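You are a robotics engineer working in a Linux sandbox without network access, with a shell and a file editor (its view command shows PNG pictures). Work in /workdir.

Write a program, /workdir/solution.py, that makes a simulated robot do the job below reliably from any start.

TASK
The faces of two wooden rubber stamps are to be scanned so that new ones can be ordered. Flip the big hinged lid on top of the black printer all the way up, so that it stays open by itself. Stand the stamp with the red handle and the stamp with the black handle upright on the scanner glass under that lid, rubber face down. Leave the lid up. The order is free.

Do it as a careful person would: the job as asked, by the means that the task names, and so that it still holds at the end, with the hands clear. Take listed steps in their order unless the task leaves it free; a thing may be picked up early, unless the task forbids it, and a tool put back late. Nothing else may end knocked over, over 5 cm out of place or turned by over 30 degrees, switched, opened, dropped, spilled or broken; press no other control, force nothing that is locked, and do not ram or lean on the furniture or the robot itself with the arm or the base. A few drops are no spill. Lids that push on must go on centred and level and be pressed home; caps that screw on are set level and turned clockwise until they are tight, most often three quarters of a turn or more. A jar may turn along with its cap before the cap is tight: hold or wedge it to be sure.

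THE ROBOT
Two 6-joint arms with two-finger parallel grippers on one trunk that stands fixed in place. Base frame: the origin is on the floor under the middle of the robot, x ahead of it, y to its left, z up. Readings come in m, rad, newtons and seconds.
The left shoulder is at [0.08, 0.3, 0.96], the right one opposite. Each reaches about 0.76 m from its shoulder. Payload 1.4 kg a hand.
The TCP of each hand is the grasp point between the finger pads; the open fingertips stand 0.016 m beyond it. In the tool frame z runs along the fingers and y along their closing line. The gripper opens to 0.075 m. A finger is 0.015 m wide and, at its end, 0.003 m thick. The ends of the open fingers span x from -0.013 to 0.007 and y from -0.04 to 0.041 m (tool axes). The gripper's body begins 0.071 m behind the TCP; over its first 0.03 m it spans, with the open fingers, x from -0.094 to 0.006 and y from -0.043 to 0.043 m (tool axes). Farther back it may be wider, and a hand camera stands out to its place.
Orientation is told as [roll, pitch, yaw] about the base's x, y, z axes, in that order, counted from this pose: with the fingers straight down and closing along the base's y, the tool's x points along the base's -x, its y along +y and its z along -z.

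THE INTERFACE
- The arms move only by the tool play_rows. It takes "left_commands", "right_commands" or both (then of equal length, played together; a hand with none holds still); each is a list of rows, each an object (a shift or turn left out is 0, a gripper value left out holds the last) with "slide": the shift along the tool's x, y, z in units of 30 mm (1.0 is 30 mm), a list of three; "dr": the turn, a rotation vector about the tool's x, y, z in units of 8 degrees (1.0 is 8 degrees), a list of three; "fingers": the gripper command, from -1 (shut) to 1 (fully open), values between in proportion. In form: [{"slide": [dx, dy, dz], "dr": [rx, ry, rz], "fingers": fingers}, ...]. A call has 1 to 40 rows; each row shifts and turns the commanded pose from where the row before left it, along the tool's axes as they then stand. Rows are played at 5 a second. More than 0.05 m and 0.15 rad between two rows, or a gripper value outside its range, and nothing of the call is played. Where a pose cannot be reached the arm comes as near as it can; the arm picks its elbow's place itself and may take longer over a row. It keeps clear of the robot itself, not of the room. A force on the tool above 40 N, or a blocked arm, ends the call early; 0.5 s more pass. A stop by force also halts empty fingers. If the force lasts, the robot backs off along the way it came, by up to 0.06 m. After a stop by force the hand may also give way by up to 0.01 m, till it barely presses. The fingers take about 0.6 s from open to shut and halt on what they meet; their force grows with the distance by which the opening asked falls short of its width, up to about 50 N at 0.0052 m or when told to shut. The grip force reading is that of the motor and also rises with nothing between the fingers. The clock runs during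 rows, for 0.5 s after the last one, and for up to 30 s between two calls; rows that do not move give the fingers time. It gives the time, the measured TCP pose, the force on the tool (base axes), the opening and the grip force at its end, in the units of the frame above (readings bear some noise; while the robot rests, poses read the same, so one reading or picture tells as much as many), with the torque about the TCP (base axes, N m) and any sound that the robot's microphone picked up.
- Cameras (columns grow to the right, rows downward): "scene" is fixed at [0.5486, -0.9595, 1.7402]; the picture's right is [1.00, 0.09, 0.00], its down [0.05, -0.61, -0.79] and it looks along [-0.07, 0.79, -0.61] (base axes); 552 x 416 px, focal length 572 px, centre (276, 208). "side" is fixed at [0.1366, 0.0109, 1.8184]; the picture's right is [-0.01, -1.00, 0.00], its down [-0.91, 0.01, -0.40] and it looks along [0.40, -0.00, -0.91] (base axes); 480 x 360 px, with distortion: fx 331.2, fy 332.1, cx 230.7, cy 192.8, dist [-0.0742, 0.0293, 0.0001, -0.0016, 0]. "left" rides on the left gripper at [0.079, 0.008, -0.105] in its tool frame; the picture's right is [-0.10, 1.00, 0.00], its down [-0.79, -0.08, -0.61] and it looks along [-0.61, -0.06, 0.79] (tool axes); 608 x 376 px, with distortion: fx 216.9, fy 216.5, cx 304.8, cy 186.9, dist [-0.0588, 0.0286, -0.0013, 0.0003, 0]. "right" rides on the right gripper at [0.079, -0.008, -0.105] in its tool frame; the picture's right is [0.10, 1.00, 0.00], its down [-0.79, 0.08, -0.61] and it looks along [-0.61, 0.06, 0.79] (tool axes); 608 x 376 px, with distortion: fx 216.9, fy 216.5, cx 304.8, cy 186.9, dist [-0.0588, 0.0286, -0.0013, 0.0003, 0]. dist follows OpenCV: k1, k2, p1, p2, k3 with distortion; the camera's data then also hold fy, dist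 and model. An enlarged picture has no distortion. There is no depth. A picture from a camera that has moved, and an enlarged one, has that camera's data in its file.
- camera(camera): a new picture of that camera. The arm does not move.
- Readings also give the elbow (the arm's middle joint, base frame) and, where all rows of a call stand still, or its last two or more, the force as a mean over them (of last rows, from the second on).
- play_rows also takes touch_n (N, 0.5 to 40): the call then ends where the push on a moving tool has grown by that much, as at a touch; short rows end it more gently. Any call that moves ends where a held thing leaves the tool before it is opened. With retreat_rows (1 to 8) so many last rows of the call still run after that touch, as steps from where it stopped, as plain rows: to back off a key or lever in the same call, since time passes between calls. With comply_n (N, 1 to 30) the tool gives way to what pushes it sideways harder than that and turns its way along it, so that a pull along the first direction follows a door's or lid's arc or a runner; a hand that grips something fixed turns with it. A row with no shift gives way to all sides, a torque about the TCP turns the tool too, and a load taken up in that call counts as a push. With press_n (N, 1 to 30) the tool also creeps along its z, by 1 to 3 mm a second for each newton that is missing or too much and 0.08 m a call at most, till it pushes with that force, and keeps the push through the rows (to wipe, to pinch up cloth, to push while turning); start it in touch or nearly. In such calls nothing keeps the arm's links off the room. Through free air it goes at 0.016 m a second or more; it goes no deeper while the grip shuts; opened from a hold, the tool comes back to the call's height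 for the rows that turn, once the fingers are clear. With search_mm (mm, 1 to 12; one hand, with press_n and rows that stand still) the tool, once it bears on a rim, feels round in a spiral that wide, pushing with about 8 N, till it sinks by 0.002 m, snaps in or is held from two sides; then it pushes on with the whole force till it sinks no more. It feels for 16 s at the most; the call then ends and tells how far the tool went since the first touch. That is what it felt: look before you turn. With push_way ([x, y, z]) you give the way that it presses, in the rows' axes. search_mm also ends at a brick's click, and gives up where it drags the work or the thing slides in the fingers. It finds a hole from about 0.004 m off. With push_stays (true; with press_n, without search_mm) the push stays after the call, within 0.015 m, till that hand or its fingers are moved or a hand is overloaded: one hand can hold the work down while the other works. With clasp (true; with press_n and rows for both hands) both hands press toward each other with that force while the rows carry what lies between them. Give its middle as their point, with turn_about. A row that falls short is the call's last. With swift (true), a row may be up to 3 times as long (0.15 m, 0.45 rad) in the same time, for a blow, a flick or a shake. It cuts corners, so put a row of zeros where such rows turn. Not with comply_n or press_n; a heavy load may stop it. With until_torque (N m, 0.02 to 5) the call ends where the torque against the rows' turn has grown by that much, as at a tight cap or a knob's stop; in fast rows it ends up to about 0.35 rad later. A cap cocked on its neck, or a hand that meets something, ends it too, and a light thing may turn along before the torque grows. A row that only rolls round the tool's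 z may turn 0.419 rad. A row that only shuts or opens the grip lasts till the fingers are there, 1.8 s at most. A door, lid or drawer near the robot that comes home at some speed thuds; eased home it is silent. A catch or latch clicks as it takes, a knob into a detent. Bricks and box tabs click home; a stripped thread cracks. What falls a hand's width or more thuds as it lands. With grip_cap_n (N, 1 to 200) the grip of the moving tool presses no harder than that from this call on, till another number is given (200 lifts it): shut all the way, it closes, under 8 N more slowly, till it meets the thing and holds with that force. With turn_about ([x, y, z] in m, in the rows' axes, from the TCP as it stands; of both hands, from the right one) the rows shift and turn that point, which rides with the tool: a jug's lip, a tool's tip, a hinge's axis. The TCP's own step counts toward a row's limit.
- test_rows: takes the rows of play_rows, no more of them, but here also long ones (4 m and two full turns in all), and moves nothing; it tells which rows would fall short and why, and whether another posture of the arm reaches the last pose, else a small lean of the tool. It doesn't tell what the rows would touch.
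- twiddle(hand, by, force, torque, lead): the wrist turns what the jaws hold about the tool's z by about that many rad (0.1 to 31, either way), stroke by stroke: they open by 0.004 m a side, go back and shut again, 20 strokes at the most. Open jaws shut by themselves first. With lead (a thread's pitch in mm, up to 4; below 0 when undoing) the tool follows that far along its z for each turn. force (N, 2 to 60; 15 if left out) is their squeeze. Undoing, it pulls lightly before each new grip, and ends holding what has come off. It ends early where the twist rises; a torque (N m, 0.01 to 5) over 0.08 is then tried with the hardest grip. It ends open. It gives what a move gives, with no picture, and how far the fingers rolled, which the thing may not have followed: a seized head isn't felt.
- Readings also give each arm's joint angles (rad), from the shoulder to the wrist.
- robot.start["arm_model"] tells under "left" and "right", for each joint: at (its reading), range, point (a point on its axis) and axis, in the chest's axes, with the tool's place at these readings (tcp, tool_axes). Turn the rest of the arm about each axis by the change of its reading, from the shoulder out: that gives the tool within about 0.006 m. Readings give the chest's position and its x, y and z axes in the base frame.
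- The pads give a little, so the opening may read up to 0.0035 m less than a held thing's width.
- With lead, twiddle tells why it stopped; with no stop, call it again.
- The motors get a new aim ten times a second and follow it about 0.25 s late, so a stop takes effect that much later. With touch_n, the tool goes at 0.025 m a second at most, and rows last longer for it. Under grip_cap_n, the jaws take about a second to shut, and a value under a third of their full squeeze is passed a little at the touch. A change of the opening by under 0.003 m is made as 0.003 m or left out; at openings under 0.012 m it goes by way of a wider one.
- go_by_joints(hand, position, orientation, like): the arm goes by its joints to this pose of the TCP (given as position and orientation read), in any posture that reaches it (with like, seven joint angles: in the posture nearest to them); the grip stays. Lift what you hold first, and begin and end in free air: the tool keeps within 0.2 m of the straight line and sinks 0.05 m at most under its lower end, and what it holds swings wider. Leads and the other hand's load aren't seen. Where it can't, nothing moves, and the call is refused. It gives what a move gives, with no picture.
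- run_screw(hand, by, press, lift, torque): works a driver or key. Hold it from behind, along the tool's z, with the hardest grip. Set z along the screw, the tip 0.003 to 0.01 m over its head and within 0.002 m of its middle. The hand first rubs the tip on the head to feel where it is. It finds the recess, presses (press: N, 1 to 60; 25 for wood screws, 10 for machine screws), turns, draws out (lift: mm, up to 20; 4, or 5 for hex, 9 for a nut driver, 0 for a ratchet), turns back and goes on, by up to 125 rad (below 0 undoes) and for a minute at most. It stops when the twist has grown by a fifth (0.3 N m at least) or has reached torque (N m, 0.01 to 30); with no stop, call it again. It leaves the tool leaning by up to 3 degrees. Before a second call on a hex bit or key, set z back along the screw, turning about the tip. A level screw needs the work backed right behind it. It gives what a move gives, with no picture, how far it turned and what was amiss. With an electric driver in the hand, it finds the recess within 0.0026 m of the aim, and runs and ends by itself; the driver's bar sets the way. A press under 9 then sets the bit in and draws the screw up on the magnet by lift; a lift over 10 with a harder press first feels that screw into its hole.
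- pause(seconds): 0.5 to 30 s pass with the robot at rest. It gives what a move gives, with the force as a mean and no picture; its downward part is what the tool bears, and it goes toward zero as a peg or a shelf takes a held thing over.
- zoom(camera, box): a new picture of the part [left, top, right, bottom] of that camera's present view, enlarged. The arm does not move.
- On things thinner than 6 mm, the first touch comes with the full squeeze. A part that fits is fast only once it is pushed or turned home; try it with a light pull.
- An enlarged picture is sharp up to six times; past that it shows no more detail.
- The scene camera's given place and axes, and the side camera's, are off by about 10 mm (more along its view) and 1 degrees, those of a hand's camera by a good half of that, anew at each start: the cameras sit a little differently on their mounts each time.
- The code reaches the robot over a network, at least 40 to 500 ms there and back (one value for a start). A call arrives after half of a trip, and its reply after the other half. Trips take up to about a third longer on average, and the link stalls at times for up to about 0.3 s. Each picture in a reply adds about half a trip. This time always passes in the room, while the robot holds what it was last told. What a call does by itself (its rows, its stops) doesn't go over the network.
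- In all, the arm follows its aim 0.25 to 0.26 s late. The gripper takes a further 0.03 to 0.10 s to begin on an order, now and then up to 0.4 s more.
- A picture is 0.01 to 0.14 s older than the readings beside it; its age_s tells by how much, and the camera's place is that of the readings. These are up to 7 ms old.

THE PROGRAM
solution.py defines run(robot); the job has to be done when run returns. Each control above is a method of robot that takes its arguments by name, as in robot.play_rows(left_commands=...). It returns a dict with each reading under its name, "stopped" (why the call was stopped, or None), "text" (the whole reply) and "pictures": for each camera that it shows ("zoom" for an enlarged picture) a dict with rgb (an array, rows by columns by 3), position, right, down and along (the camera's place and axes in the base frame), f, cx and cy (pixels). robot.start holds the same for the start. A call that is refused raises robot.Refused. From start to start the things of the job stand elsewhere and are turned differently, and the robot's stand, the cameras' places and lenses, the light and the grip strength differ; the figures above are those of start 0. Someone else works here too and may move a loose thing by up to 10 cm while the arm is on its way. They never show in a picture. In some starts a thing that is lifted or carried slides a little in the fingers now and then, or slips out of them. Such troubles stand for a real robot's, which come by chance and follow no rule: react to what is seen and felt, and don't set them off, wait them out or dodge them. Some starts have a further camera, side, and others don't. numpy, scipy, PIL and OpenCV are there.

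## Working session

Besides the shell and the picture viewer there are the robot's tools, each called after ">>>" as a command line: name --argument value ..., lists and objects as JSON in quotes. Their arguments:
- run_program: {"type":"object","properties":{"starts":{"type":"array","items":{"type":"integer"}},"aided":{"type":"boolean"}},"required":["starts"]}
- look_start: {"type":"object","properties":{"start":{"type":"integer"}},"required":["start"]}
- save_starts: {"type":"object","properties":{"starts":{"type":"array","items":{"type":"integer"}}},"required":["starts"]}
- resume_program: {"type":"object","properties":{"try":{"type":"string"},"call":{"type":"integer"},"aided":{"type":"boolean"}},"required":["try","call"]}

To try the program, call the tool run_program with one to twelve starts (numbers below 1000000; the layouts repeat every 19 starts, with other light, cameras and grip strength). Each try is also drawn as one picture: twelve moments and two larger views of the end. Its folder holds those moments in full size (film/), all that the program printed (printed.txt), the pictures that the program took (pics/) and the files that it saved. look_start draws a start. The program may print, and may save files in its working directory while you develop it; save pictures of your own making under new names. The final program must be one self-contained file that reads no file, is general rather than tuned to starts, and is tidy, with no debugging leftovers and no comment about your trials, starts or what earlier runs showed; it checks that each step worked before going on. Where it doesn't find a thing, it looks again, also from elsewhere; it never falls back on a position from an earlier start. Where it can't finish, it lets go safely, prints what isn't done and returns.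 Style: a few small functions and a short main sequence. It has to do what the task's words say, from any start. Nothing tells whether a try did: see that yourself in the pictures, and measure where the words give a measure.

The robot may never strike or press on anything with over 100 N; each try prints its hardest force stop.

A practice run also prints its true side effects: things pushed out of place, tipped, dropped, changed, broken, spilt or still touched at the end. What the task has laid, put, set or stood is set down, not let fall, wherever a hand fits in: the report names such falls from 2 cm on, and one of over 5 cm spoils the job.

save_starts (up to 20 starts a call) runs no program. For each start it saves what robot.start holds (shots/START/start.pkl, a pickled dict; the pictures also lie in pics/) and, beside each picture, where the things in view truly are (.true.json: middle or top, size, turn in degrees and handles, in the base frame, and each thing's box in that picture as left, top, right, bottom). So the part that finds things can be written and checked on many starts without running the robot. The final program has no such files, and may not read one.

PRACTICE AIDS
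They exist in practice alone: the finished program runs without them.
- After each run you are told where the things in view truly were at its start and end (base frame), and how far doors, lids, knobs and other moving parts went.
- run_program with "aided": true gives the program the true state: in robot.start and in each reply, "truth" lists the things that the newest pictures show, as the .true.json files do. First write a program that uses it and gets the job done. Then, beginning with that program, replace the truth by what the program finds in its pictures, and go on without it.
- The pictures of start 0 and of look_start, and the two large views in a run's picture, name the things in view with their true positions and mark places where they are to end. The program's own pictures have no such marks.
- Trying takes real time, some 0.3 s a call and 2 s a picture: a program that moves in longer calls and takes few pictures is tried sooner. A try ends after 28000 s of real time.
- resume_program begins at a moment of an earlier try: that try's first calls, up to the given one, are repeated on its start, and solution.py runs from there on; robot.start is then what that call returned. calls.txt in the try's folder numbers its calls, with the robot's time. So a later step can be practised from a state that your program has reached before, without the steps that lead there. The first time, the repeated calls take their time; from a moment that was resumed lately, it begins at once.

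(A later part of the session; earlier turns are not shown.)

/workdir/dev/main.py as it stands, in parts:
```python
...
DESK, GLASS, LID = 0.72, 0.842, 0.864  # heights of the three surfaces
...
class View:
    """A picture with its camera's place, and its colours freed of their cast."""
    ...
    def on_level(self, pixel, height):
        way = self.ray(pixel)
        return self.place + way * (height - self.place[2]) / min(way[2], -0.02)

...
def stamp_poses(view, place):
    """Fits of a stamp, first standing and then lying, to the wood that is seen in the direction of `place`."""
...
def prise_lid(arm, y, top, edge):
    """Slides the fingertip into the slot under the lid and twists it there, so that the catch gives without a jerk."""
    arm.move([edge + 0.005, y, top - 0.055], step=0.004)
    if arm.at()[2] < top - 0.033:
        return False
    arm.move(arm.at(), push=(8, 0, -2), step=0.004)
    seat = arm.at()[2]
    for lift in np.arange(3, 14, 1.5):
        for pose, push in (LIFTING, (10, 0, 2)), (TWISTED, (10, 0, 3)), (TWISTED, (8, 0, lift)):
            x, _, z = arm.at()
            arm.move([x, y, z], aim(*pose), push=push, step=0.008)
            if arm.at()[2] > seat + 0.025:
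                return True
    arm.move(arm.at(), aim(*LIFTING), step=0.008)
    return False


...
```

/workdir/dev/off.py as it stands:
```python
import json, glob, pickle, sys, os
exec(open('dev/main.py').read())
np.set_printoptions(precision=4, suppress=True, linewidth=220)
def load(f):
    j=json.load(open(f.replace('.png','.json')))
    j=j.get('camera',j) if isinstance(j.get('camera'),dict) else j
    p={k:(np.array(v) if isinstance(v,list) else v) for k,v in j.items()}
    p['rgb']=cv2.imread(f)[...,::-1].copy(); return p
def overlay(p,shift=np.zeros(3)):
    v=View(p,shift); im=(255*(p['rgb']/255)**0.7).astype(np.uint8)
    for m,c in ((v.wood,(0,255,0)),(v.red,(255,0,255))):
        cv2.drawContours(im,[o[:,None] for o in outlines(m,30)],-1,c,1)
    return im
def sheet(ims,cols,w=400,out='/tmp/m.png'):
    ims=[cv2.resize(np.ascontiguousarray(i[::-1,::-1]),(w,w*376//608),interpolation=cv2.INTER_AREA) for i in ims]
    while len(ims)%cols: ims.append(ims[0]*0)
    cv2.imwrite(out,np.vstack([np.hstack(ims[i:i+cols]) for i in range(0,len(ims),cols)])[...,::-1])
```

```bash
cd /workdir && sed -i 's/np.arange(3, 14, 1.5)/np.arange(3, 17, 1.5)/' dev/main.py && cat > /tmp/t18.py <<'EOF'
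exec(open('dev/off.py').read())
import re
r='runs/032_start2000'
T=open(r+'/log.txt').read()
N=lambda s:np.array(re.findall(r'-?\d+\.?\d*(?:e-?\d+)?',s),float)
shift=N(re.search(r'== calibrate_camera (.*)',T)[1])/1000
ims=[]
for f in sorted(glob.glob(r+'/pics/*_zoom.png')):
    p=load(f)
    if p['position'][2]>0.97 and p['position'][0]>0.42 and int(f.split('/')[-1][:3])>100:
        v=View(p,shift); place=v.on_level(v.size/2,GLASS+0.0115)
        print(f,[(round(s,2),a[:,2].round(1).tolist()) for s,m,a in stamp_poses(v,place)])
        ims.append(overlay(p,shift))
sheet(ims,len(ims),w=480)
EOF
python3 /tmp/t18.py
```

```text
runs/032_start2000/pics/129_zoom.png [(np.float64(0.61), [0.6, -0.3, 0.8]), (np.float64(0.72), [0.1, -0.0, 1.0]), (np.float64(0.71), [0.1, -0.0, 1.0]), (np.float64(0.67), [0.6, -0.3, 0.8]), (np.float64(0.72), [0.1, -0.0, 1.0]), (np.float64(0.72), [0.1, -0.0, 1.0]), (np.float64(0.71), [0.1, -0.0, 1.0]), (np.float64(0.67), [0.6, -0.3, 0.8]), (-0.07, [0.6, -0.5, -0.6]), (np.float64(0.48), [0.9, -0.4, 0.3]), (np.float64(0.5), [0.9, -0.4, 0.3]), (-0.07, [0.8, 0.0, -0.6]), (np.float64(0.63), [-0.6, 0.5, 0.6]), (np.float64(0.28), [-0.9, 0.4, 0.1]), (np.float64(0.28), [-0.9, 0.4, 0.1]), (np.float64(0.74), [-0.8, 0.0, 0.6]), (-0.07, [0.8, -0.1, -0.6]), (np.float64(0.66), [0.1, -0.0, 1.0]), (np.float64(0.48), [-0.6, 0.3, -0.8]), (np.float64(0.3), [-0.7, 0.3, -0.7]), (np.float64(0.78), [0.4, -0.7, -0.6])]
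runs/032_start2000/pics/189_zoom.png [(np.float64(0.48), [0.5, -0.3, 0.8]), (np.float64(0.8), [0.1, -0.0, 1.0]), (np.float64(0.8), [0.1, -0.0, 1.0]), (np.float64(0.61), [0.6, -0.3, 0.8]), (np.float64(0.52), [0.5, -0.3, 0.8]), (np.float64(0.81), [0.1, -0.0, 1.0]), (np.float64(0.81), [0.1, -0.0, 1.0]), (np.float64(0.59), [0.6, -0.3, 0.8]), (np.float64(0.44), [0.7, -0.8, 0.1]), (np.float64(0.47), [0.7, -0.7, 0.1]), (np.float64(0.41), [0.7, -0.7, 0.1]), (np.float64(0.43), [0.7, -0.7, 0.1]), (np.float64(0.33), [-0.6, 0.7, 0.3]), (np.float64(0.22), [-0.7, 0.7, 0.1]), (np.float64(0.29), [-0.6, 0.7, 0.3]), (np.float64(0.34), [-0.6, 0.7, 0.3]), (-0.07, [0.7, -0.1, -0.7]), (np.float64(0.5), [-0.1, 0.0, -1.0]), (np.float64(0.41), [-0.6, 0.3, -0.8]), (np.float64(0.36), [-0.6, 0.2, -0.8]), (np.float64(0.21), [-0.0, -1.0, -0.3]), (np.float64(0.21), [-0.0, -1.0, -0.3]), (-0.07, [0.6, -0.6, -0.4])]
runs/032_start2000/pics/190_zoom.png [(np.float64(0.37), [0.5, 0.1, 0.8]), (np.float64(0.91), [0.0, -0.0, 1.0]), (np.float64(0.91), [0.0, -0.0, 1.0]), (np.float64(0.91), [0.0, -0.0, 1.0]), (np.float64(0.44), [0.6, 0.1, 0.8]), (np.float64(0.91), [0.0, -0.0, 1.0]), (np.float64(0.91), [0.0, -0.0, 1.0]), (np.float64(0.91), [0.0, -0.0, 1.0]), (np.float64(0.4), [-0.0, 0.1, -1.0]), (np.float64(0.67), [0.8, -0.4, 0.4]), (np.float64(0.67), [0.8, -0.4, 0.4]), (-0.07, [0.8, -0.0, -0.6]), (np.float64(0.84), [0.0, -0.0, 1.0]), (np.float64(0.36), [-0.9, 0.3, -0.3]), (np.float64(0.36), [-0.9, 0.3, -0.3]), (np.float64(0.38), [-0.8, 0.1, 0.6]), (np.float64(0.36), [-0.9, 0.3, -0.3]), (np.float64(0.27), [-0.6, -0.0, -0.8]), (np.float64(0.36), [-0.9, 0.3, -0.3]), (-0.07, [0.6, -0.7, -0.4])]
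```

View /tmp/m.png

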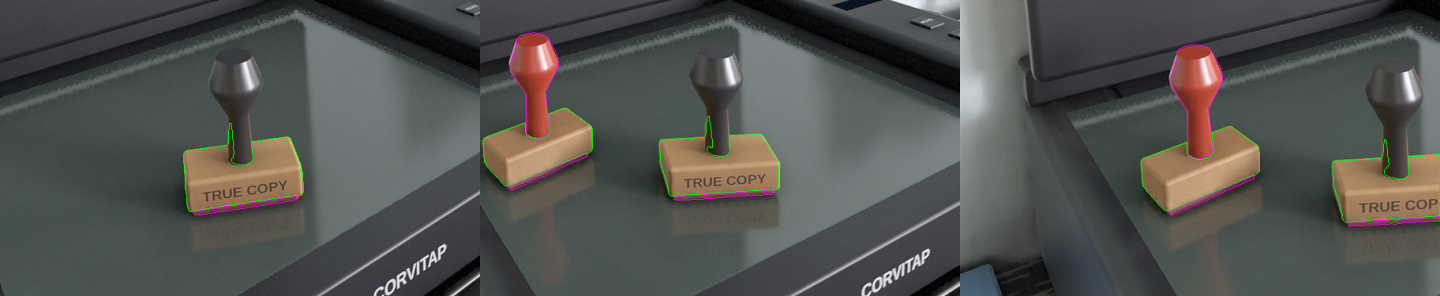

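```bash
cd /workdir && cat dev/main.py
```

```text
"""Flips the printer's scanner lid up and stands both rubber stamps on the glass.

The left hand's camera finds the lid's label and the stamps by colour and fits their known shapes
to the outlines. The right hand feels for the lid's edge and lifts it with one fingertip. The left
hand carries each stamp by its knob. Lengths are in m, angles in degrees.
"""
import itertools
from collections import namedtuple

import cv2
import numpy as np
from scipy.optimize import least_squares
from scipy.spatial.transform import Rotation

UP = np.array([0.0, 0.0, 1.0])
DESK, GLASS, LID = 0.72, 0.842, 0.864  # heights of the three surfaces

# The printer's frame has its origin in the middle of the shut lid's top front edge.
LABEL_AT, LABEL_HALF = np.array([0.031, 0.11, 0.0]), (0.025, 0.0175, 0.0)
GLASS_AT, GLASS_HALF = np.array([0.124, 0.0, GLASS - LID]), (0.105, 0.13, 0.0)
BODY_AT, BODY_HALF = np.array([0.142, -0.032, -0.07]), (0.144, 0.182, 0.074)
HINGE = 0.255

# A stamp's wooden block, and how far its knob's ridge and its rubber face lie from the block's middle.
BLOCK_HALF, TO_KNOB, TO_FACE = (0.0248, 0.012, 0.0066), 0.043, 0.0115
HANDLE = [(0.0066, 0.0057), (0.03, 0.0046), (TO_KNOB, 0.0121), (0.0565, 0.0073)]  # heights and radii

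# In the tool's frame: joint springs, the pads' middle, and balls (x, y, z, radius) around the low parts.
STIFFNESS = np.array([80.0, 80.0, 80.0, 10.0, 10.0, 10.0])
PADS, OPEN = np.array([-0.003, 0.0, 0.0]), 0.046
LOWER_TIP, SHUT_TIPS = np.array([-0.003, 0.03, 0.016]), np.array([0.0, 0.0, 0.016])
GRASP_TILT = 63  # at more tilt than this the camera would meet the desk
SEEKING, LIFTING, TWISTED = (-18, 65, -87), (-18, 80, -87), (-5, 80, -35)  # heading, tilt and roll of the hand at the lid
HAND = np.array([[0, 0.025, 0.016, 0.01], [0, -0.025, 0.016, 0.01], [0, 0.035, -0.05, 0.028],
                 [0, -0.035, -0.05, 0.028], [0.085, 0.008, -0.113, 0.04]])

COLOURS = {"red", "black"}
Stamp = namedtuple("Stamp", "colour middle axes")


class Unfinished(Exception):
    """A step that could not be done."""


# ---------------------------------------------------------------- geometry

def spin(order, angles):
    return Rotation.from_euler(order, angles, degrees=True).as_matrix()


def aim(yaw, tilt, roll=0):
    """Tool axes with the fingers tilted from straight down toward the heading yaw."""
    return spin("ZY", [yaw, -tilt]) @ np.diag([-1.0, 1.0, -1.0]) @ spin("z", roll)


def heading(yaw):
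    return spin("z", yaw)[:, 0]


def corners(half):
    return np.array(list(itertools.product((-1, 1), repeat=3))) * half


def rings(profile):
    return np.array([radius * heading(yaw) + height * UP for height, radius in profile for yaw in range(0, 360, 15)])


STAMP_PARTS = [corners(BLOCK_HALF), rings(HANDLE[:2]), rings(HANDLE[1:])]
STANDING = [spin("z", yaw) for yaw in range(0, 180, 45)]
LYING = [spin("z", yaw) @ tip for tip in (spin("x", 90), spin("y", 107)) for yaw in range(0, 360, 45)]


def stands(stamp):
    return stamp.axes[2, 2] > 0.9


def box_distance(points, middle, half):
    return np.linalg.norm((np.abs(points - middle) - half).clip(0), axis=-1)


class Frame:
    """A level frame, given by its origin and its heading."""

    def __init__(self, origin=(0, 0, 0), yaw=0.0):
        self.origin, self.yaw, self.axes = np.array(origin, float), yaw, spin("z", yaw)

    def world(self, points):
        return self.origin + np.asarray(points) @ self.axes.T

    def local(self, points):
        return (points - self.origin) @ self.axes


# ---------------------------------------------------------------- the arms

class Arm:
    """One arm. Its moves place the tool point `tip` and are told in the axes of `frame`."""

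    def __init__(self, robot, hand):
        self.robot, self.hand, self.reading = robot, hand, robot.start
        model, chest = robot.start["arm_model"][hand], np.array(robot.start["chest position"])
        free = np.ptp(model["range"], axis=1) > 0
        self.zero, self.range = np.array(model["at"])[free], np.array(model["range"])[free]
        self.pivots = np.array(model["point"])[free] + chest
        self.shafts = np.array([a / np.linalg.norm(a) for a in np.array(model["axis"])[free]])
        self.rest = chest + model["tcp"], Rotation.from_matrix(np.transpose(model["tool_axes"])).as_matrix()
        self.frame, self.tip, self.lens_shift = Frame(), PADS, np.zeros(3)
        self.command = self.pose()
        self.goal, self.turn = self.command

    def pose(self):
        place, angles = self.reading[self.hand + "_position"], self.reading[self.hand + "_orientation"]
        return np.array(place), spin("xyz", np.degrees(angles)) @ aim(0, 0)

    def at(self):
        place, axes = self.pose()
        return self.frame.local(place + axes @ self.tip)

    def facing(self):
        """The level direction in which the fingers point."""
        return heading(np.degrees(np.arctan2(self.turn[1, 2], self.turn[0, 2])))

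    def width(self):
        return self.reading[self.hand + "_gripper_width"]

    def holds(self):
        return self.width() > 0.006

    def force(self):
        return self.reading[self.hand + "_ft_force"] @ self.frame.axes

    def bearing(self, point):
        x, y, _ = point - self.pivots[0]
        return np.degrees(np.arctan2(y, x))

    def forward(self, joints):
        """The tip's place, the tool's axes, and how both change with each joint."""
        turn, shift, pivots, shafts = np.eye(3), np.zeros(3), [], []
        for pivot, shaft, angle in zip(self.pivots, self.shafts, joints - self.zero):
            pivots.append(turn @ pivot + shift)
            shafts.append(turn @ shaft)
            turn = turn @ cv2.Rodrigues(shaft * angle)[0]
            shift = pivots[-1] - turn @ pivot
        axes = turn @ self.rest[1]
        place = turn @ self.rest[0] + shift + axes @ self.tip
        return place, axes, np.hstack([np.cross(shafts, place - pivots), 0.2 * np.array(shafts)]).T

    def solve(self, point, axes):
        """Joint angles that bring the tip nearest to a pose, and by how much they miss it."""
        joints = self.zero
        for _ in range(100):
            place, turn, rates = self.forward(joints)
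            miss = np.r_[point - place, 0.2 * Rotation.from_matrix(axes @ turn.T).as_rotvec()]
            if np.linalg.norm(miss) < 1e-4:
                break
            change = rates.T @ np.linalg.solve(rates @ rates.T + 1e-4 * np.eye(6), miss)
            joints = np.clip(joints + change * min(1, 0.4 / np.abs(change).max()), *(self.range + [0.005, -0.005]).T)
        return joints, np.linalg.norm(miss)

    def reaches(self, point, axes):
        """Whether the arm gets there with its elbow well bent; a stretched arm does not hold still."""
        joints, miss = self.solve(point, axes)
        return miss < 0.001 and joints[2] > np.radians(50)

    def strain(self, point, axes):
        """A cost, in m, for a pose that is out of reach or folds the arm onto itself."""
        joints, miss = self.solve(point, axes)
        return 2 * miss + max(joints[2] - np.radians(157), 0) ** 2

    def move(self, point, turn=None, push=(0, 0, 0), step=0.03, opening=None, **options):
        """Goes straight to a pose, with the soft joints wound up so that the tip pushes with `push` N there."""
        self.goal, self.turn = point, self.turn if turn is None else self.frame.axes @ turn
        joints, _ = self.solve(self.frame.world(point), self.turn)
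        joints = joints + self.frame.axes @ push @ self.forward(joints)[2][:3] / STIFFNESS
        place, axes, _ = self.forward(np.clip(joints, *(self.range + [0.005, -0.005]).T))
        start, held = self.command
        self.command = place - axes @ self.tip, axes
        shift, twist = self.command[0] - start, Rotation.from_matrix(held.T @ axes).as_rotvec()
        count = int(np.clip(np.ceil(max(np.linalg.norm(shift) / step, np.linalg.norm(twist) / 0.12)), 1, 40))
        rows = [{"slide": (shift @ held @ cv2.Rodrigues(twist * k / count)[0] / count / 0.03).tolist(),
                 "dr": (np.degrees(twist) / count / 8).tolist()} for k in range(count)]
        return self.play(rows, opening, **options)

    def stand_by(self, point, yaw, tilt, opening=None):
        """Goes to a pose in free air, drawn back toward the shoulder as far as the arm needs."""
        places = [point - back * heading(self.bearing(point)) for back in np.arange(0, 0.2, 0.015)]
        self.move(next((p for p in places if self.reaches(p, aim(yaw, tilt))), point), aim(yaw, tilt), opening=opening)

    def play(self, rows, opening=None, **options):
        """Plays rows, and tells whether they ran to their end."""
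        if opening is not None:
            rows[0]["fingers"] = 2 * opening / 0.075 - 1
        self.reading = self.robot.play_rows(**{self.hand + "_commands": rows}, **options)
        short = self.reading["stopped"] or "out of reach" in self.reading["text"]
        if short:
            self.command = self.pose()
        return not short

    def grip(self, opening, **options):
        self.play([{}, {}], opening, **options)

    def look(self, box=None):
        if box is None:
            picture = self.robot.camera(camera=self.hand)["pictures"][self.hand]
        else:
            picture = self.robot.zoom(camera=self.hand, box=box)["pictures"]["zoom"]
        return View(picture, self.lens_shift)


# ---------------------------------------------------------------- seeing

class View:
    """A picture with its camera's place, and its colours freed of their cast."""

    def __init__(self, picture, lens_shift):
        self.axes = np.array([picture["right"], picture["down"], picture["along"]])
        self.place = picture["position"] + lens_shift @ self.axes
        self.focal, self.bend = picture["f"], np.array(picture.get("dist", np.zeros(5)), float)
        self.lens = np.array([[self.focal, 0, picture["cx"]], [0, picture.get("fy", self.focal), picture["cy"]], [0, 0, 1]])
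        rgb = cv2.GaussianBlur(picture["rgb"].astype(np.float32), (0, 0), 0.8) + 4
        usable = rgb[(rgb.max(2) > 30) & (rgb.max(2) < 245)]
        self.rgb = rgb / np.median(usable / usable[:, 1:2], axis=0)
        self.size = np.array(rgb.shape[1::-1])
        red, green, blue = self.rgb.transpose(2, 0, 1)
        warmth, hue = (red - blue) / (red + 5), (green - blue) / np.maximum(red - blue, 1)
        self.woodiness = ((warmth - 0.2) / 0.3).clip(0, 1) * (hue > 0.27) * (hue < 0.62) * (red > 30)
        self.wood, self.red = self.woodiness > 0.62, (warmth > 0.39) & (hue <= 0.27) & (red > 30)

    def flat(self, pixels):
        return cv2.undistortPoints(np.array(pixels, float).reshape(-1, 1, 2), self.lens, self.bend)[:, 0]

    def ray(self, pixel):
        way = np.append(self.flat(pixel), 1) @ self.axes
        return way / np.linalg.norm(way)

    def on_level(self, pixel, height):
        way = self.ray(pixel)
        return self.place + way * (height - self.place[2]) / min(way[2], -0.02)

    def pixels(self, points):
        seen = (np.reshape(points, (-1, 3)) - self.place) @ self.axes.T
        return cv2.projectPoints(seen, np.zeros(3), np.zeros(3), self.lens, self.bend)[0][:, 0]

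    def scale(self, point):
        """Pixels to the metre at a point."""
        return self.focal / max((point - self.place) @ self.axes[2], 0.02)

    def patch(self, point, radius):
        """Mask of the pixels that look at a ball."""
        mask = np.zeros(self.wood.shape, np.uint8)
        middle = self.pixels(point)[0].clip(-9999, 9999).astype(int)
        return cv2.circle(mask, middle.tolist(), int(radius * self.scale(point)) + 1, 1, -1) > 0

    def ring(self, outline, near, far):
        """Mask of a band round an outline."""
        outside = cv2.fillConvexPoly(np.ones(self.wood.shape, np.uint8), cv2.convexHull(outline), 0)
        distance = cv2.distanceTransform(outside, cv2.DIST_L2, 3)
        return (distance > near) & (distance <= far)

    def box(self, point, radius):
        """A part of the picture, of the picture's own shape, that holds a ball."""
        half = self.size / self.size[1] * np.clip(radius * self.scale(point), self.size[1] / 12, self.size[1] / 2)
        middle = self.pixels(point)[0].clip(half, self.size - half)
        return np.r_[middle - half, middle + half].round().astype(int).tolist()

    def fit(self, outline, half, middle, poses):
        """Fits a box to the convex parts of an outline. Gives its middle, its axes and the misfit in m."""
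        hull = cv2.convexHull(outline)
        rim = self.flat([p for p in outline[::1 + len(outline) // 160] if (p > 0).all() and (p < self.size - 1).all()
                         and cv2.pointPolygonTest(hull, p.tolist(), True) < 2])

        def placed(x, pose):
            return x[:3], Rotation.from_euler("zxy", x[3:]).as_matrix() @ pose

        def gaps(x, pose):
            place, axes = placed(x, pose)
            seen = (place + corners(half) @ axes.T - self.place) @ self.axes.T
            shape = seen[:, :2] / seen[:, 2:].clip(0.01)
            shape = shape[cv2.convexHull(shape.astype(np.float32), returnPoints=False)[:, 0]]
            normals = (np.roll(shape, -1, 0) - shape)[:, ::-1] * [1, -1]
            normals /= np.linalg.norm(normals, axis=1, keepdims=True) + 1e-12
            outside = (rim @ normals.T - (shape * normals).sum(1)).max(1) * self.focal - 1
            return np.r_[outside / 1.5, x[4:] / 0.05]

        tries = [(least_squares(gaps, np.r_[middle, 0, 0, 0], args=(pose,), loss="soft_l1", max_nfev=40,
                                x_scale=[0.01] * 3 + [0.1] * 3), pose) for pose in poses]
        best, pose = min(tries, key=lambda t: t[0].cost)
        return *placed(best.x, pose), 1.5 * np.abs(best.fun).mean() / self.scale(best.x[:3])

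    def match(self, middle, axes, reach):
        """Shifts a stamp's block to where its outline lies best on the wood's, and gives its middle."""
        margin = int(reach * self.scale(middle))
        wood, best = np.pad(self.woodiness.astype(np.float32), margin), (-1, middle)
        for share in 1 + np.linspace(-1, 1, 11) * reach / np.linalg.norm(middle - self.place):
            place = self.place + share * (middle - self.place)
            hull = cv2.convexHull((16 * self.pixels(place + STAMP_PARTS[0] @ axes.T)).astype(np.int32))
            shape = cv2.dilate(cv2.fillConvexPoly(np.zeros(self.wood.shape, np.float32), hull, 1, shift=4), None)
            edge = shape - cv2.GaussianBlur(shape, (0, 0), margin / 6.5)
            _, score, _, shift = cv2.minMaxLoc(cv2.matchTemplate(wood, edge / (edge.clip(0).sum() + 1), cv2.TM_CCORR))
            if score > best[0]:
                best = score, place + (np.array(shift) - margin) @ self.axes[:2] / self.scale(place)
        return best[1]

    def silhouette(self, middle, axes):
        """Points along a stamp's outline in its own axes, their outward normals in the picture, and which are wood."""
        shapes = [self.pixels(middle + part @ axes.T).astype(np.float32) for part in STAMP_PARTS]
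< truncated lines 308-432 >
...ance:
                    score, middle, axes = view.snap(middle, axes)
                    yield score - handicap, middle, axes


def measure_stamp(view, place):
    """The stamp whose block is seen in the direction of `place`, or None."""
    best, stamp = 0.6, None
    for score, middle, axes in stamp_poses(view, place):
        if score > best:
            red = view.red[view.patch(middle + TO_KNOB * axes[:, 2], 0.009)]
            best, stamp = score, Stamp("red" if red.sum() > 0.3 * red.size else "black", middle, axes)
        if best > 0.8:
            break
    return stamp


def stamps_in_view(arm, place, within):
    """The stamps that are seen near a place and on its level, by colour."""
    view, stamps = arm.look(), []
    for outline in outlines(view.wood, 30):
        guess = view.on_level(outline.mean(0), place[2])
        area = cv2.contourArea(outline) / view.scale(guess) ** 2
        around = view.rgb[view.ring(outline, 3, 8)]
        if np.linalg.norm(guess - place) < within and 1e-4 < area < 5e-3 and np.mean(around[:, 2] > 0.65 * around[:, 0]) > 0.55:
            stamps.append(measure_stamp(arm.look(view.box(guess + 0.012 * UP, 0.06)), guess))
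    stamps = [s for s in stamps if s and abs(s.middle[2] - place[2]) < 0.06]
    return {s.colour: s for s in sorted(stamps, key=lambda s: -np.linalg.norm(s.middle - place))}


def follow(arm, stamp):
    """Finds a stamp again close to where it is expected, whatever lies behind it; or None."""
    view = arm.look(arm.look().box(stamp.middle + 0.02 * stamp.axes[:, 2], 0.055))
    score, middle, axes = view.snap(view.match(stamp.middle, stamp.axes, 0.028), stamp.axes)
    return Stamp(stamp.colour, middle, axes) if score > 0.55 else None


def survey(arm, stations, place, within, wanted):
    """The stamps round a place by colour, looked for from one station after another until the wanted ones are seen."""
    stamps, place = {}, place + TO_FACE * UP
    for point, yaw, tilt in stations:
        arm.stand_by(point, yaw, tilt, opening=0)
        stamps = stamps_in_view(arm, place, within) | stamps
        if wanted <= set(stamps):
            break
    return {c: s._replace(middle=np.append(s.middle[:2], place[2])) for c, s in stamps.items()}


def survey_desk(arm, wanted):
    stations = [((0.36, 0.26, 0.99), -10, 20), ((0.48, 0.25, 0.99), -15, 22), ((0.33, 0.15, 1.0), -30, 12),
                ((0.42, 0.36, 1.0), 10, 15), ((0.42, 0.0, 1.02), -50, 15)]
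    return survey(arm, stations, np.array([0.5, 0.18, DESK]), 0.4, wanted)


def survey_glass(arm, spot, wanted):
    yaw = arm.bearing(spot)
    stations = [(spot - back * heading(yaw + swing) + height * UP, yaw + swing, tilt)
                for swing, back, height, tilt in [(0, 0.11, 0.18, 40), (-25, 0.11, 0.14, 45), (15, 0.17, 0.18, 30)]]
    return survey(arm, stations, spot, 0.2, wanted)


def lid_stands(arm, printer):
    """Whether the upright lid is seen, dark before the wall."""
    upper = printer.world([HINGE - 0.02, 0.08, 0.18])
    arm.move([0.42, 0.28, 1.05], aim(arm.bearing(upper) + 18, 58), opening=0)
    view = arm.look()
    return np.median(view.rgb[view.patch(upper, 0.02)]) < 0.5 * np.percentile(view.rgb, 70)


# ---------------------------------------------------------------- the lid

def touch_top(arm, y):
    """Height at which the fingertip comes to rest on the shut lid."""
    arm.move([0.035, y, 0.045], aim(*SEEKING))
    arm.move([0.035, y, -0.035], step=0.006)
    top = arm.at()[2]
    arm.move([0.035, y, top + 0.03], step=0.015)
    return top


def touch_edge(arm, y, top):
    """Creeps toward the lid's front edge. Gives where it is, or None if the lid stands open."""
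    arm.move([-0.055, y, top + 0.025], aim(*SEEKING), step=0.015, opening=0.06)
    arm.move([-0.046, y, top - 0.014], step=0.015)
    for x in np.arange(-0.036, 0.045, 0.004):
        arm.move([x, y, top - 0.014], step=0.003)
        if x - arm.at()[0] > 0.0052:
            return arm.at()[0]
    return None


def prise_lid(arm, y, top, edge):
    """Slides the fingertip into the slot under the lid and twists it there, so that the catch gives without a jerk."""
    arm.move([edge + 0.005, y, top - 0.055], step=0.004)
    if arm.at()[2] < top - 0.033:
        return False
    arm.move(arm.at(), push=(8, 0, -2), step=0.004)
    seat = arm.at()[2]
    for lift in np.arange(3, 17, 1.5):
        for pose, push in (LIFTING, (10, 0, 2)), (TWISTED, (10, 0, 3)), (TWISTED, (8, 0, lift)):
            x, _, z = arm.at()
            arm.move([x, y, z], aim(*pose), push=push, step=0.008)
            if arm.at()[2] > seat + 0.025:
                return True
    arm.move(arm.at(), aim(*LIFTING), step=0.008)
    return False


def lid_angle(arm, hinge):
    """The angle of a lid that rests on the fingertip."""
    x, _, z = arm.at() - hinge
    return np.degrees(np.arctan2(z, -x) + np.arcsin(0.018 / np.hypot(x, z)))


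def under_lid(hinge, angle, radius):
    return hinge + spin("y", angle) @ [-radius, 0, -0.018]


def swing_lid(arm, hinge, radius, until):
    """Pushes the lid round its hinge from below, as hard as it needs, with the hand ever more in line with the arm."""
    last = [12 + arm.bearing(arm.frame.world(under_lid(hinge, 80, radius))) - arm.frame.yaw, 100, -90]
    force = 3
    for _ in range(20):
        angle = min(lid_angle(arm, hinge) + 12, until + 4)
        share = np.clip((angle - 25) / 50, 0, 1)
        turn = aim(*((1 - share) * np.array(LIFTING) + share * np.array(last)))
        arm.move(under_lid(hinge, angle, radius), turn, push=force * spin("y", angle)[:, 2], step=0.012)
        force = np.clip(force + 0.3 * (angle - lid_angle(arm, hinge)), 0, 25)
        if lid_angle(arm, hinge) > until:
            return


def ease_home(arm, hinge):
    """Eases the lid against its stop, and tells whether the stop was felt as a jump in lag and force."""
    (_, y, z), efforts = arm.at(), []
    for x in hinge[0] + np.arange(-0.043, 0.006, 0.002):
        moved = arm.move([x, y, z], step=0.001)
        efforts.append((x - arm.at()[0]) / 0.0025 - arm.force()[0] / 12)
        if not moved or efforts[-1] > np.median(efforts) + 1.5:
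            return lid_angle(arm, hinge) > 81
    return False


def raise_lid(arm, hinge):
    """Lifts the loose lid's edge, then gets well under the lid with shut fingers and pushes it upright."""
    if lid_angle(arm, hinge) < 20:
        arm.move(arm.at(), aim(*LIFTING), push=(4, 0, 2), step=0.012)
        arm.move(under_lid(hinge, lid_angle(arm, hinge), 0.21), push=(2, 0, 1), step=0.012)
        swing_lid(arm, hinge, 0.21, 21)
    arm.move([hinge[0] - 0.28, *arm.at()[1:]], aim(*LIFTING), step=0.015)
    arm.tip, hinge = SHUT_TIPS, hinge - [0, 0.02, 0]
    arm.move(under_lid(hinge, 9, 0.28), opening=0)
    arm.move(under_lid(hinge, 12, 0.2), step=0.015)
    swing_lid(arm, hinge, 0.18, 70)
    return ease_home(arm, hinge)


def open_lid(arm, watcher, printer):
    """Opens the lid with a hand that is turned on its side, while the other hand's camera checks the result."""
    arm.move([0.42, -0.2, 0.97], aim(0, 50, -45), opening=0.06)
    arm.frame, arm.tip = printer, LOWER_TIP
    middle = np.interp(printer.origin[0], [0.49, 0.59], [-0.04, -0.085])
    top, front, stops = touch_top(arm, middle), 0.0, 0
    for y in middle + np.array([0, -0.015, 0.015, -0.025, 0.025]):
        edge = touch_edge(arm, y, top)
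        front = front if edge is None else edge
        if edge is None or prise_lid(arm, y, top, edge):
            stops += raise_lid(arm, np.array([front + HINGE, y, top]))
        arm.move(arm.at() - [0.06, 0, 0], step=0.012)
        arm.tip = LOWER_TIP
        arm.move([-0.06, y, top + 0.12], aim(*SEEKING))
        if stops and (stops > 1 or lid_stands(watcher, printer)):
            break
    arm.frame, arm.tip = Frame(), PADS
    arm.move([0.38, -0.32, 1.0], aim(0, 35))
    if stops < 2 and not lid_stands(watcher, printer):
        raise Unfinished("the lid is not up, and no stamp is on the glass")


# ---------------------------------------------------------------- the stamps

def plan_spot(arm, printer, taken):
    """A free place on the glass, nearer its rim the farther off it is, and the least tilt of the hand that reaches it."""
    for tilt in range(46, 72, 2):
        x = GLASS_HALF[0] - np.interp(tilt, [46, 62], [0.06, 0.044])
        y = GLASS_HALF[1] - np.interp(tilt, [46, 64, 70], [0.062, 0.054, 0.044])
        spots = printer.world([GLASS_AT + [dx, dy, 0] for dx in np.arange(0.004 - x, x, 0.004)
                               for dy in np.arange(y - (0 if taken else 0.058), -y, -0.004)])
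        way = heading(arm.bearing(printer.world(GLASS_AT + [-x, y, 0])))
        for other in taken:
            ahead, aside = (spots - other) @ way, (spots - other) @ np.cross(UP, way)
            spots = spots[np.hypot(ahead.clip(None, 0), aside) > 0.069]
        spot = spots[np.argmin(spots @ way)]
        if arm.reaches(spot + 0.08 * UP, aim(arm.bearing(spot), tilt)):
            break
    return spot, tilt


def plan_grasp(arm, printer, stamp, tilt, others):
    """A score for the room that hand and arm have at a stamp, and the heading that gives them most."""
    knob, best = stamp.middle + TO_KNOB * UP, (-1, 0)
    for swing in range(-72, 73, 12):
        yaw = arm.bearing(knob) + swing
        balls = knob + HAND[:, :3] @ aim(yaw, tilt).T
        room = [box_distance(printer.local(balls), BODY_AT, BODY_HALF)]
        room += [box_distance(balls, other.middle + 0.022 * UP, (0.022, 0.022, 0.034)) for other in others]
        strain = arm.strain(knob + 0.03 * UP - 0.02 * heading(yaw), aim(yaw, tilt))
        best = max(best, (min((room - HAND[:, 3]).min(), 0) - 1e-4 * abs(swing) - strain, yaw))
    return best


def plan_move(arm, printer, stamp, stamps):
    """A score for taking this stamp next, with its colour, its spot on the glass and the hand's tilt there."""
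    others = [other for other in stamps.values() if other is not stamp]
    spot, tilt = plan_spot(arm, printer, [other.middle - TO_FACE * UP for other in others if other.middle[2] > GLASS])
    return plan_grasp(arm, printer, stamp, min(tilt, GRASP_TILT), others)[0], stamp.colour, spot, tilt


def approach(arm, printer, stamp, tilt, others):
    """Looks at a stamp from above, then takes the open hand to just short of it. Gives the stamp, or None if it has gone."""
    yaw, place = arm.bearing(stamp.middle), stamp.middle
    arm.stand_by(place + 0.15 * UP - 0.02 * heading(yaw), yaw, 25, opening=0.06)
    seen = stamps_in_view(arm, place, 0.15)
    stamp = seen.pop(stamp.colour, None)
    if not stamp or not stands(stamp) or np.linalg.norm(stamp.middle - place) > 0.05:
        return None
    yaw = plan_grasp(arm, printer, stamp, tilt, (others | seen).values())[1]
    before = stamp.middle + TO_KNOB * stamp.axes[:, 2] + 0.03 * UP - 0.02 * heading(yaw)
    arrived = arm.move(before + 0.06 * UP, aim(yaw, tilt)) and arm.move(before, step=0.015)
    return stamp if arrived else None


def close_in(arm, stamp):
    """Brings the open fingers round a stamp's knob, looking again at every step. Gives the stamp, or None."""
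    goal = arm.goal
    for slack in (0, 1, 1, 1.3, 1.6, 2):
        stamp = follow(arm, stamp)
        if not stamp or not stands(stamp):
            return None
        miss = stamp.middle + (TO_KNOB - 0.001) * stamp.axes[:, 2] - arm.at()
        if np.linalg.norm(miss @ arm.turn / [0.0035, 0.003, 0.006]) < slack:
            return stamp
        goal = goal + miss
        arm.move(goal + 0.03 * UP - 0.02 * arm.facing(), step=0.015, opening=OPEN)
        arm.move(goal, step=0.01)
    return None


def set_down(arm, goal):
    """Lowers the held stamp toward `goal`, and past it, until the surface bears it and the hand no longer follows."""
    arm.move(goal + 0.018 * UP, step=0.005)
    arm.move(goal - 0.006 * UP, step=0.003)
    for depth in np.arange(0.01, 0.04, 0.004):
        before = arm.at()[2]
        arm.move(goal - depth * UP, step=0.004)
        if before - arm.at()[2] < 0.0015 and arm.at()[2] - arm.goal[2] > 0.013:
            break


def carry(arm, stamp, spot, tilt):
    """Takes the stamp between the fingers to a spot on the glass and stands it there. Tells whether it got there."""
    arm.grip(0.03)
    arm.grip(0, grip_cap_n=25)
    way, start, axes = heading(arm.bearing(spot)), arm.at(), arm.pose()[1]
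    goal = spot + (start[2] - (GLASS if start[2] > GLASS else DESK) + 0.003) * UP
    rise = np.append((start - 0.02 * heading(arm.bearing(start)))[:2], goal[2] + 0.04)
    for point, turn in [(start + 0.03 * UP, None), (rise, None), (goal - 0.11 * way + 0.04 * UP, aim(arm.bearing(spot), tilt)),
                        (goal - 0.035 * way + 0.035 * UP, None)]:
        if not arm.holds():
            return False
        arm.move(point, turn, step=0.015)
    change = arm.pose()[1] @ axes.T
    unslid = stamp._replace(middle=arm.at() + change @ (stamp.middle - start), axes=change @ stamp.axes)
    if arm.holds():
        set_down(arm, goal + unslid.middle - (follow(arm, unslid) or unslid).middle)
    return arm.holds()


def withdraw(arm):
    """Opens the fingers and takes the hand up and away."""
    arm.grip(OPEN)
    arm.move(arm.at() + 0.045 * UP - 0.035 * arm.facing(), step=0.008)
    arm.move(np.append(arm.at()[:2], 1.0))


def place_stamps(arm, printer):
    """Moves stamps to the glass until both are seen standing where they were set down."""
    stamps, spots, placed = {}, {}, set()
    for _ in range(8):
        stamps |= survey_desk(arm, COLOURS - placed)
        moves = [plan_move(arm, printer, s, stamps) for c, s in stamps.items() if c not in placed and stands(s)]
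        if not moves:
            break
        _, colour, spot, tilt = max(moves, key=lambda move: move[0])
        stamp = approach(arm, printer, stamps.pop(colour), min(tilt, GRASP_TILT), stamps)
        stamp = stamp and close_in(arm, stamp)
        if stamp and carry(arm, stamp, spot, tilt):
            stamps[colour], spots[colour] = stamp._replace(middle=spot + TO_FACE * UP), spot
        withdraw(arm)
        seen = survey_glass(arm, spot, COLOURS - {c for c, s in stamps.items() if s.middle[2] < GLASS})
        placed = {c for c in spots.keys() & seen if stands(seen[c]) and np.linalg.norm(seen[c].middle - spots[c]) < 0.05}
        stamps |= {c: seen[c] for c in seen.keys() - placed}
        if placed == COLOURS:
            return
    raise Unfinished("not standing on the glass: the stamp with the " + " and the ".join(COLOURS - placed) + " handle")


def run(robot):
    left, right = Arm(robot, "left"), Arm(robot, "right")
    try:
        calibrate_camera(left)
        printer = find_printer(left)
        left.move([0.36, 0.3, 1.0], aim(-10, 20))
        open_lid(right, left, printer)
        place_stamps(left, printer)
    except (Unfinished, robot.Refused) as reason:
        print("Not done:", reason)
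    left.move([0.38, 0.3, 1.02], aim(0, 30))
```

```bash
cd /workdir && cat dev/wrap.py; cat /tmp/t18.py; cat /tmp/t17.py; cat dev/ll.sh; ls runs | tail -20
```

```text
import sys as _sys, pickle as _pickle
np.set_printoptions(precision=4, suppress=True, linewidth=220)
_LOG = open("log.txt", "w")
def _say(*a): print(*a, file=_LOG, flush=True)
def _truth(r):
    out = []
    for t in r.get("truth", []) or []:
        if t["name"] == "scanner lid": out.append(f"lid {t['now']} piv {t['pivot'][:2]}")
        if "stamp" in t["name"]: out.append(f"{t['name'][:4]} {t['centre']} y{t['yaw']:.0f} t{t['tilt']}")
    return " | ".join(out)
_play = Arm.play
def _logged_play(self, rows, opening=None, **options):
    f = _sys._getframe(2); cmd = self.command
    while f.f_code.co_name in ("_faulty", "p", "move"): f = f.f_back
    ok = _play(self, rows, opening, **options)
    r = self.reading; p, R = self.pose()
    _say(f"{f.f_code.co_name[:10]}:{f.f_lineno} t{r['t']:.0f}", self.at(), "e", np.round(1000 * (p - cmd[0]), 1), np.round(np.degrees(Rotation.from_matrix(R @ cmd[1].T).as_rotvec())), "F", np.round(r[self.hand + "_ft_force"]), "w", self.width(), "el%.0f" % np.degrees(r[self.hand + "_joint angles"][3]), (r["stopped"] or "")[:90] + (" OUT-OF-REACH" if "out of reach" in r["text"] else ""), _truth(r))
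    return ok
Arm.play = _logged_play
def _spy(name, show):
    g = globals(); f = g[name]
    def w(*a, **k):
        out = f(*a, **k); _say("==", name, show(out, *a)); return out
    g[name] = w
_spy("calibrate_camera", lambda o, a: np.round(1000 * a.lens_shift, 1))
_spy("printer_frame", lambda o, *a: (o.origin, round(o.yaw, 1)))
_spy("plan_spot", lambda o, *a: o)
_spy("survey_desk", lambda o, *a: {k: v.middle for k, v in o.items()})
_spy("survey_glass", lambda o, *a: {k: v.middle for k, v in o.items()})
_spy("follow", lambda o, a, s: (_scores(),) + (o and (o.colour, "shift", np.round(1000 * (o.middle - s.middle), 1), "knob-pads in tool", np.round(1000 * (o.middle + TO_KNOB * o.axes[:, 2] - a.at()) @ a.turn, 1)) or ()))
_snap = View.snap; _SC = []
def _logged_snap(self, m, a):
    o = _snap(self, m, a); _SC.append(round(float(o[0]), 2)); return o
View.snap = _logged_snap
def _scores():
    s = sorted(_SC)[::-1][:2]; _SC.clear(); return s
_spy("measure_stamp", lambda o, *a: (_scores(), o and (o.colour, o.middle, o.axes[:, 2].round(2))))
_spy("plan_grasp", lambda o, arm, p, s, *a: (s.colour, round(o[0], 4), round(o[1] - arm.bearing(s.middle))))
for _n in ("touch_top", "touch_edge", "prise_lid", "raise_lid", "lid_stands"): _spy(_n, lambda o, *a: o)
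_spy("close_in", lambda o, *a: bool(o))
_spy("approach", lambda o, *a: bool(o))
_spy("carry", lambda o, *a: bool(o))
exec(open('dev/off.py').read())
import re
r='runs/032_start2000'
T=open(r+'/log.txt').read()
N=lambda s:np.array(re.findall(r'-?\d+\.?\d*(?:e-?\d+)?',s),float)
shift=N(re.search(r'== calibrate_camera (.*)',T)[1])/1000
ims=[]
for f in sorted(glob.glob(r+'/pics/*_zoom.png')):
    p=load(f)
    if p['position'][2]>0.97 and p['position'][0]>0.42 and int(f.split('/')[-1][:3])>100:
        v=View(p,shift); place=v.on_level(v.size/2,GLASS+0.0115)
        print(f,[(round(s,2),a[:,2].round(1).tolist()) for s,m,a in stamp_poses(v,place)])
        ims.append(overlay(p,shift))
sheet(ims,len(ims),w=480)
import glob,re,sys,numpy as np
np.set_printoptions(precision=1,suppress=True,linewidth=220)
N=lambda s:np.array(re.findall(r'-?\d+\.?\d*(?:e-?\d+)?',s),float)
for r in sorted(sum((glob.glob(a) for a in sys.argv[1:]),[])):
    L=open(r+'/log.txt').read().splitlines(); cur=[]
    for l in L+['']:
        if l.startswith('set_down'): cur.append(l)
        elif cur:
            z=np.array([N(re.search(r't\d+ (\[[^]]*\])',c)[1])[2] for c in cur]); e=np.array([N(re.search(r' e (\[[^]]*\])',c)[1])[2] for c in cur])
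            p=N(re.search(r't\d+ (\[[^]]*\])',cur[-1])[1]); g=z[0]-e[0]/1000-0.018
            tr=[]
            for c in cur:
                s=[N(x) for x in re.findall(r'(?:paid|true) (\[[^]]*\])',c)]
                if s: tr.append(1000*(min(s,key=lambda v:np.linalg.norm(v[:2]-p[:2]))[2]-0.876))
            print(r[5:].replace('_start',':'),'lag',' '.join(f'{v:.0f}' for v in e),'| step',' '.join(f'{v:.1f}' for v in -1000*np.diff(z)),'| end %+.0f'%(1000*(z[-1]-g)),'| gap',' '.join(f'{v:.0f}' for v in tr))
            cur=[]
#!/bin/bash
# lid log
for r in "$@"; do echo "### $r"; sed -n '/== touch_edge/,/survey_desk/p' runs/$r/log.txt | grep -v "^   fit\|^stand_by\|^lid_stands\|survey_desk\|^touch_edge" | sed -E 's/ \| (paid|true).*//; s/  +/ /g; s/stopped in row ([0-9]+) \(right hand\): /STOP\1 /; s/ w 0\.0[0-9]*//; s/swing_lid/sw/; s/prise_lid/pr/; s/piv \[([0-9.]+),[^]]*\]/\1/; s/\] \[[-0-9. ]*\] F/] F/' | awk '/^pr/{last=$0; n++; next} {if(last!=""){print n" x "last; last=""; n=0} print}' | cut -c1-${W:-190}; done
031_start2006
031_start2007
031_start2008
031_start2009
031_start2010
031_start2011
032_start2000
032_start2008
033_start2008
034_start2008
035_start2008
036_start2008
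037_start2008
038_start2008
039_start2008
040_start2007
040_start2008
040_start62
040_start69
040_start75
```

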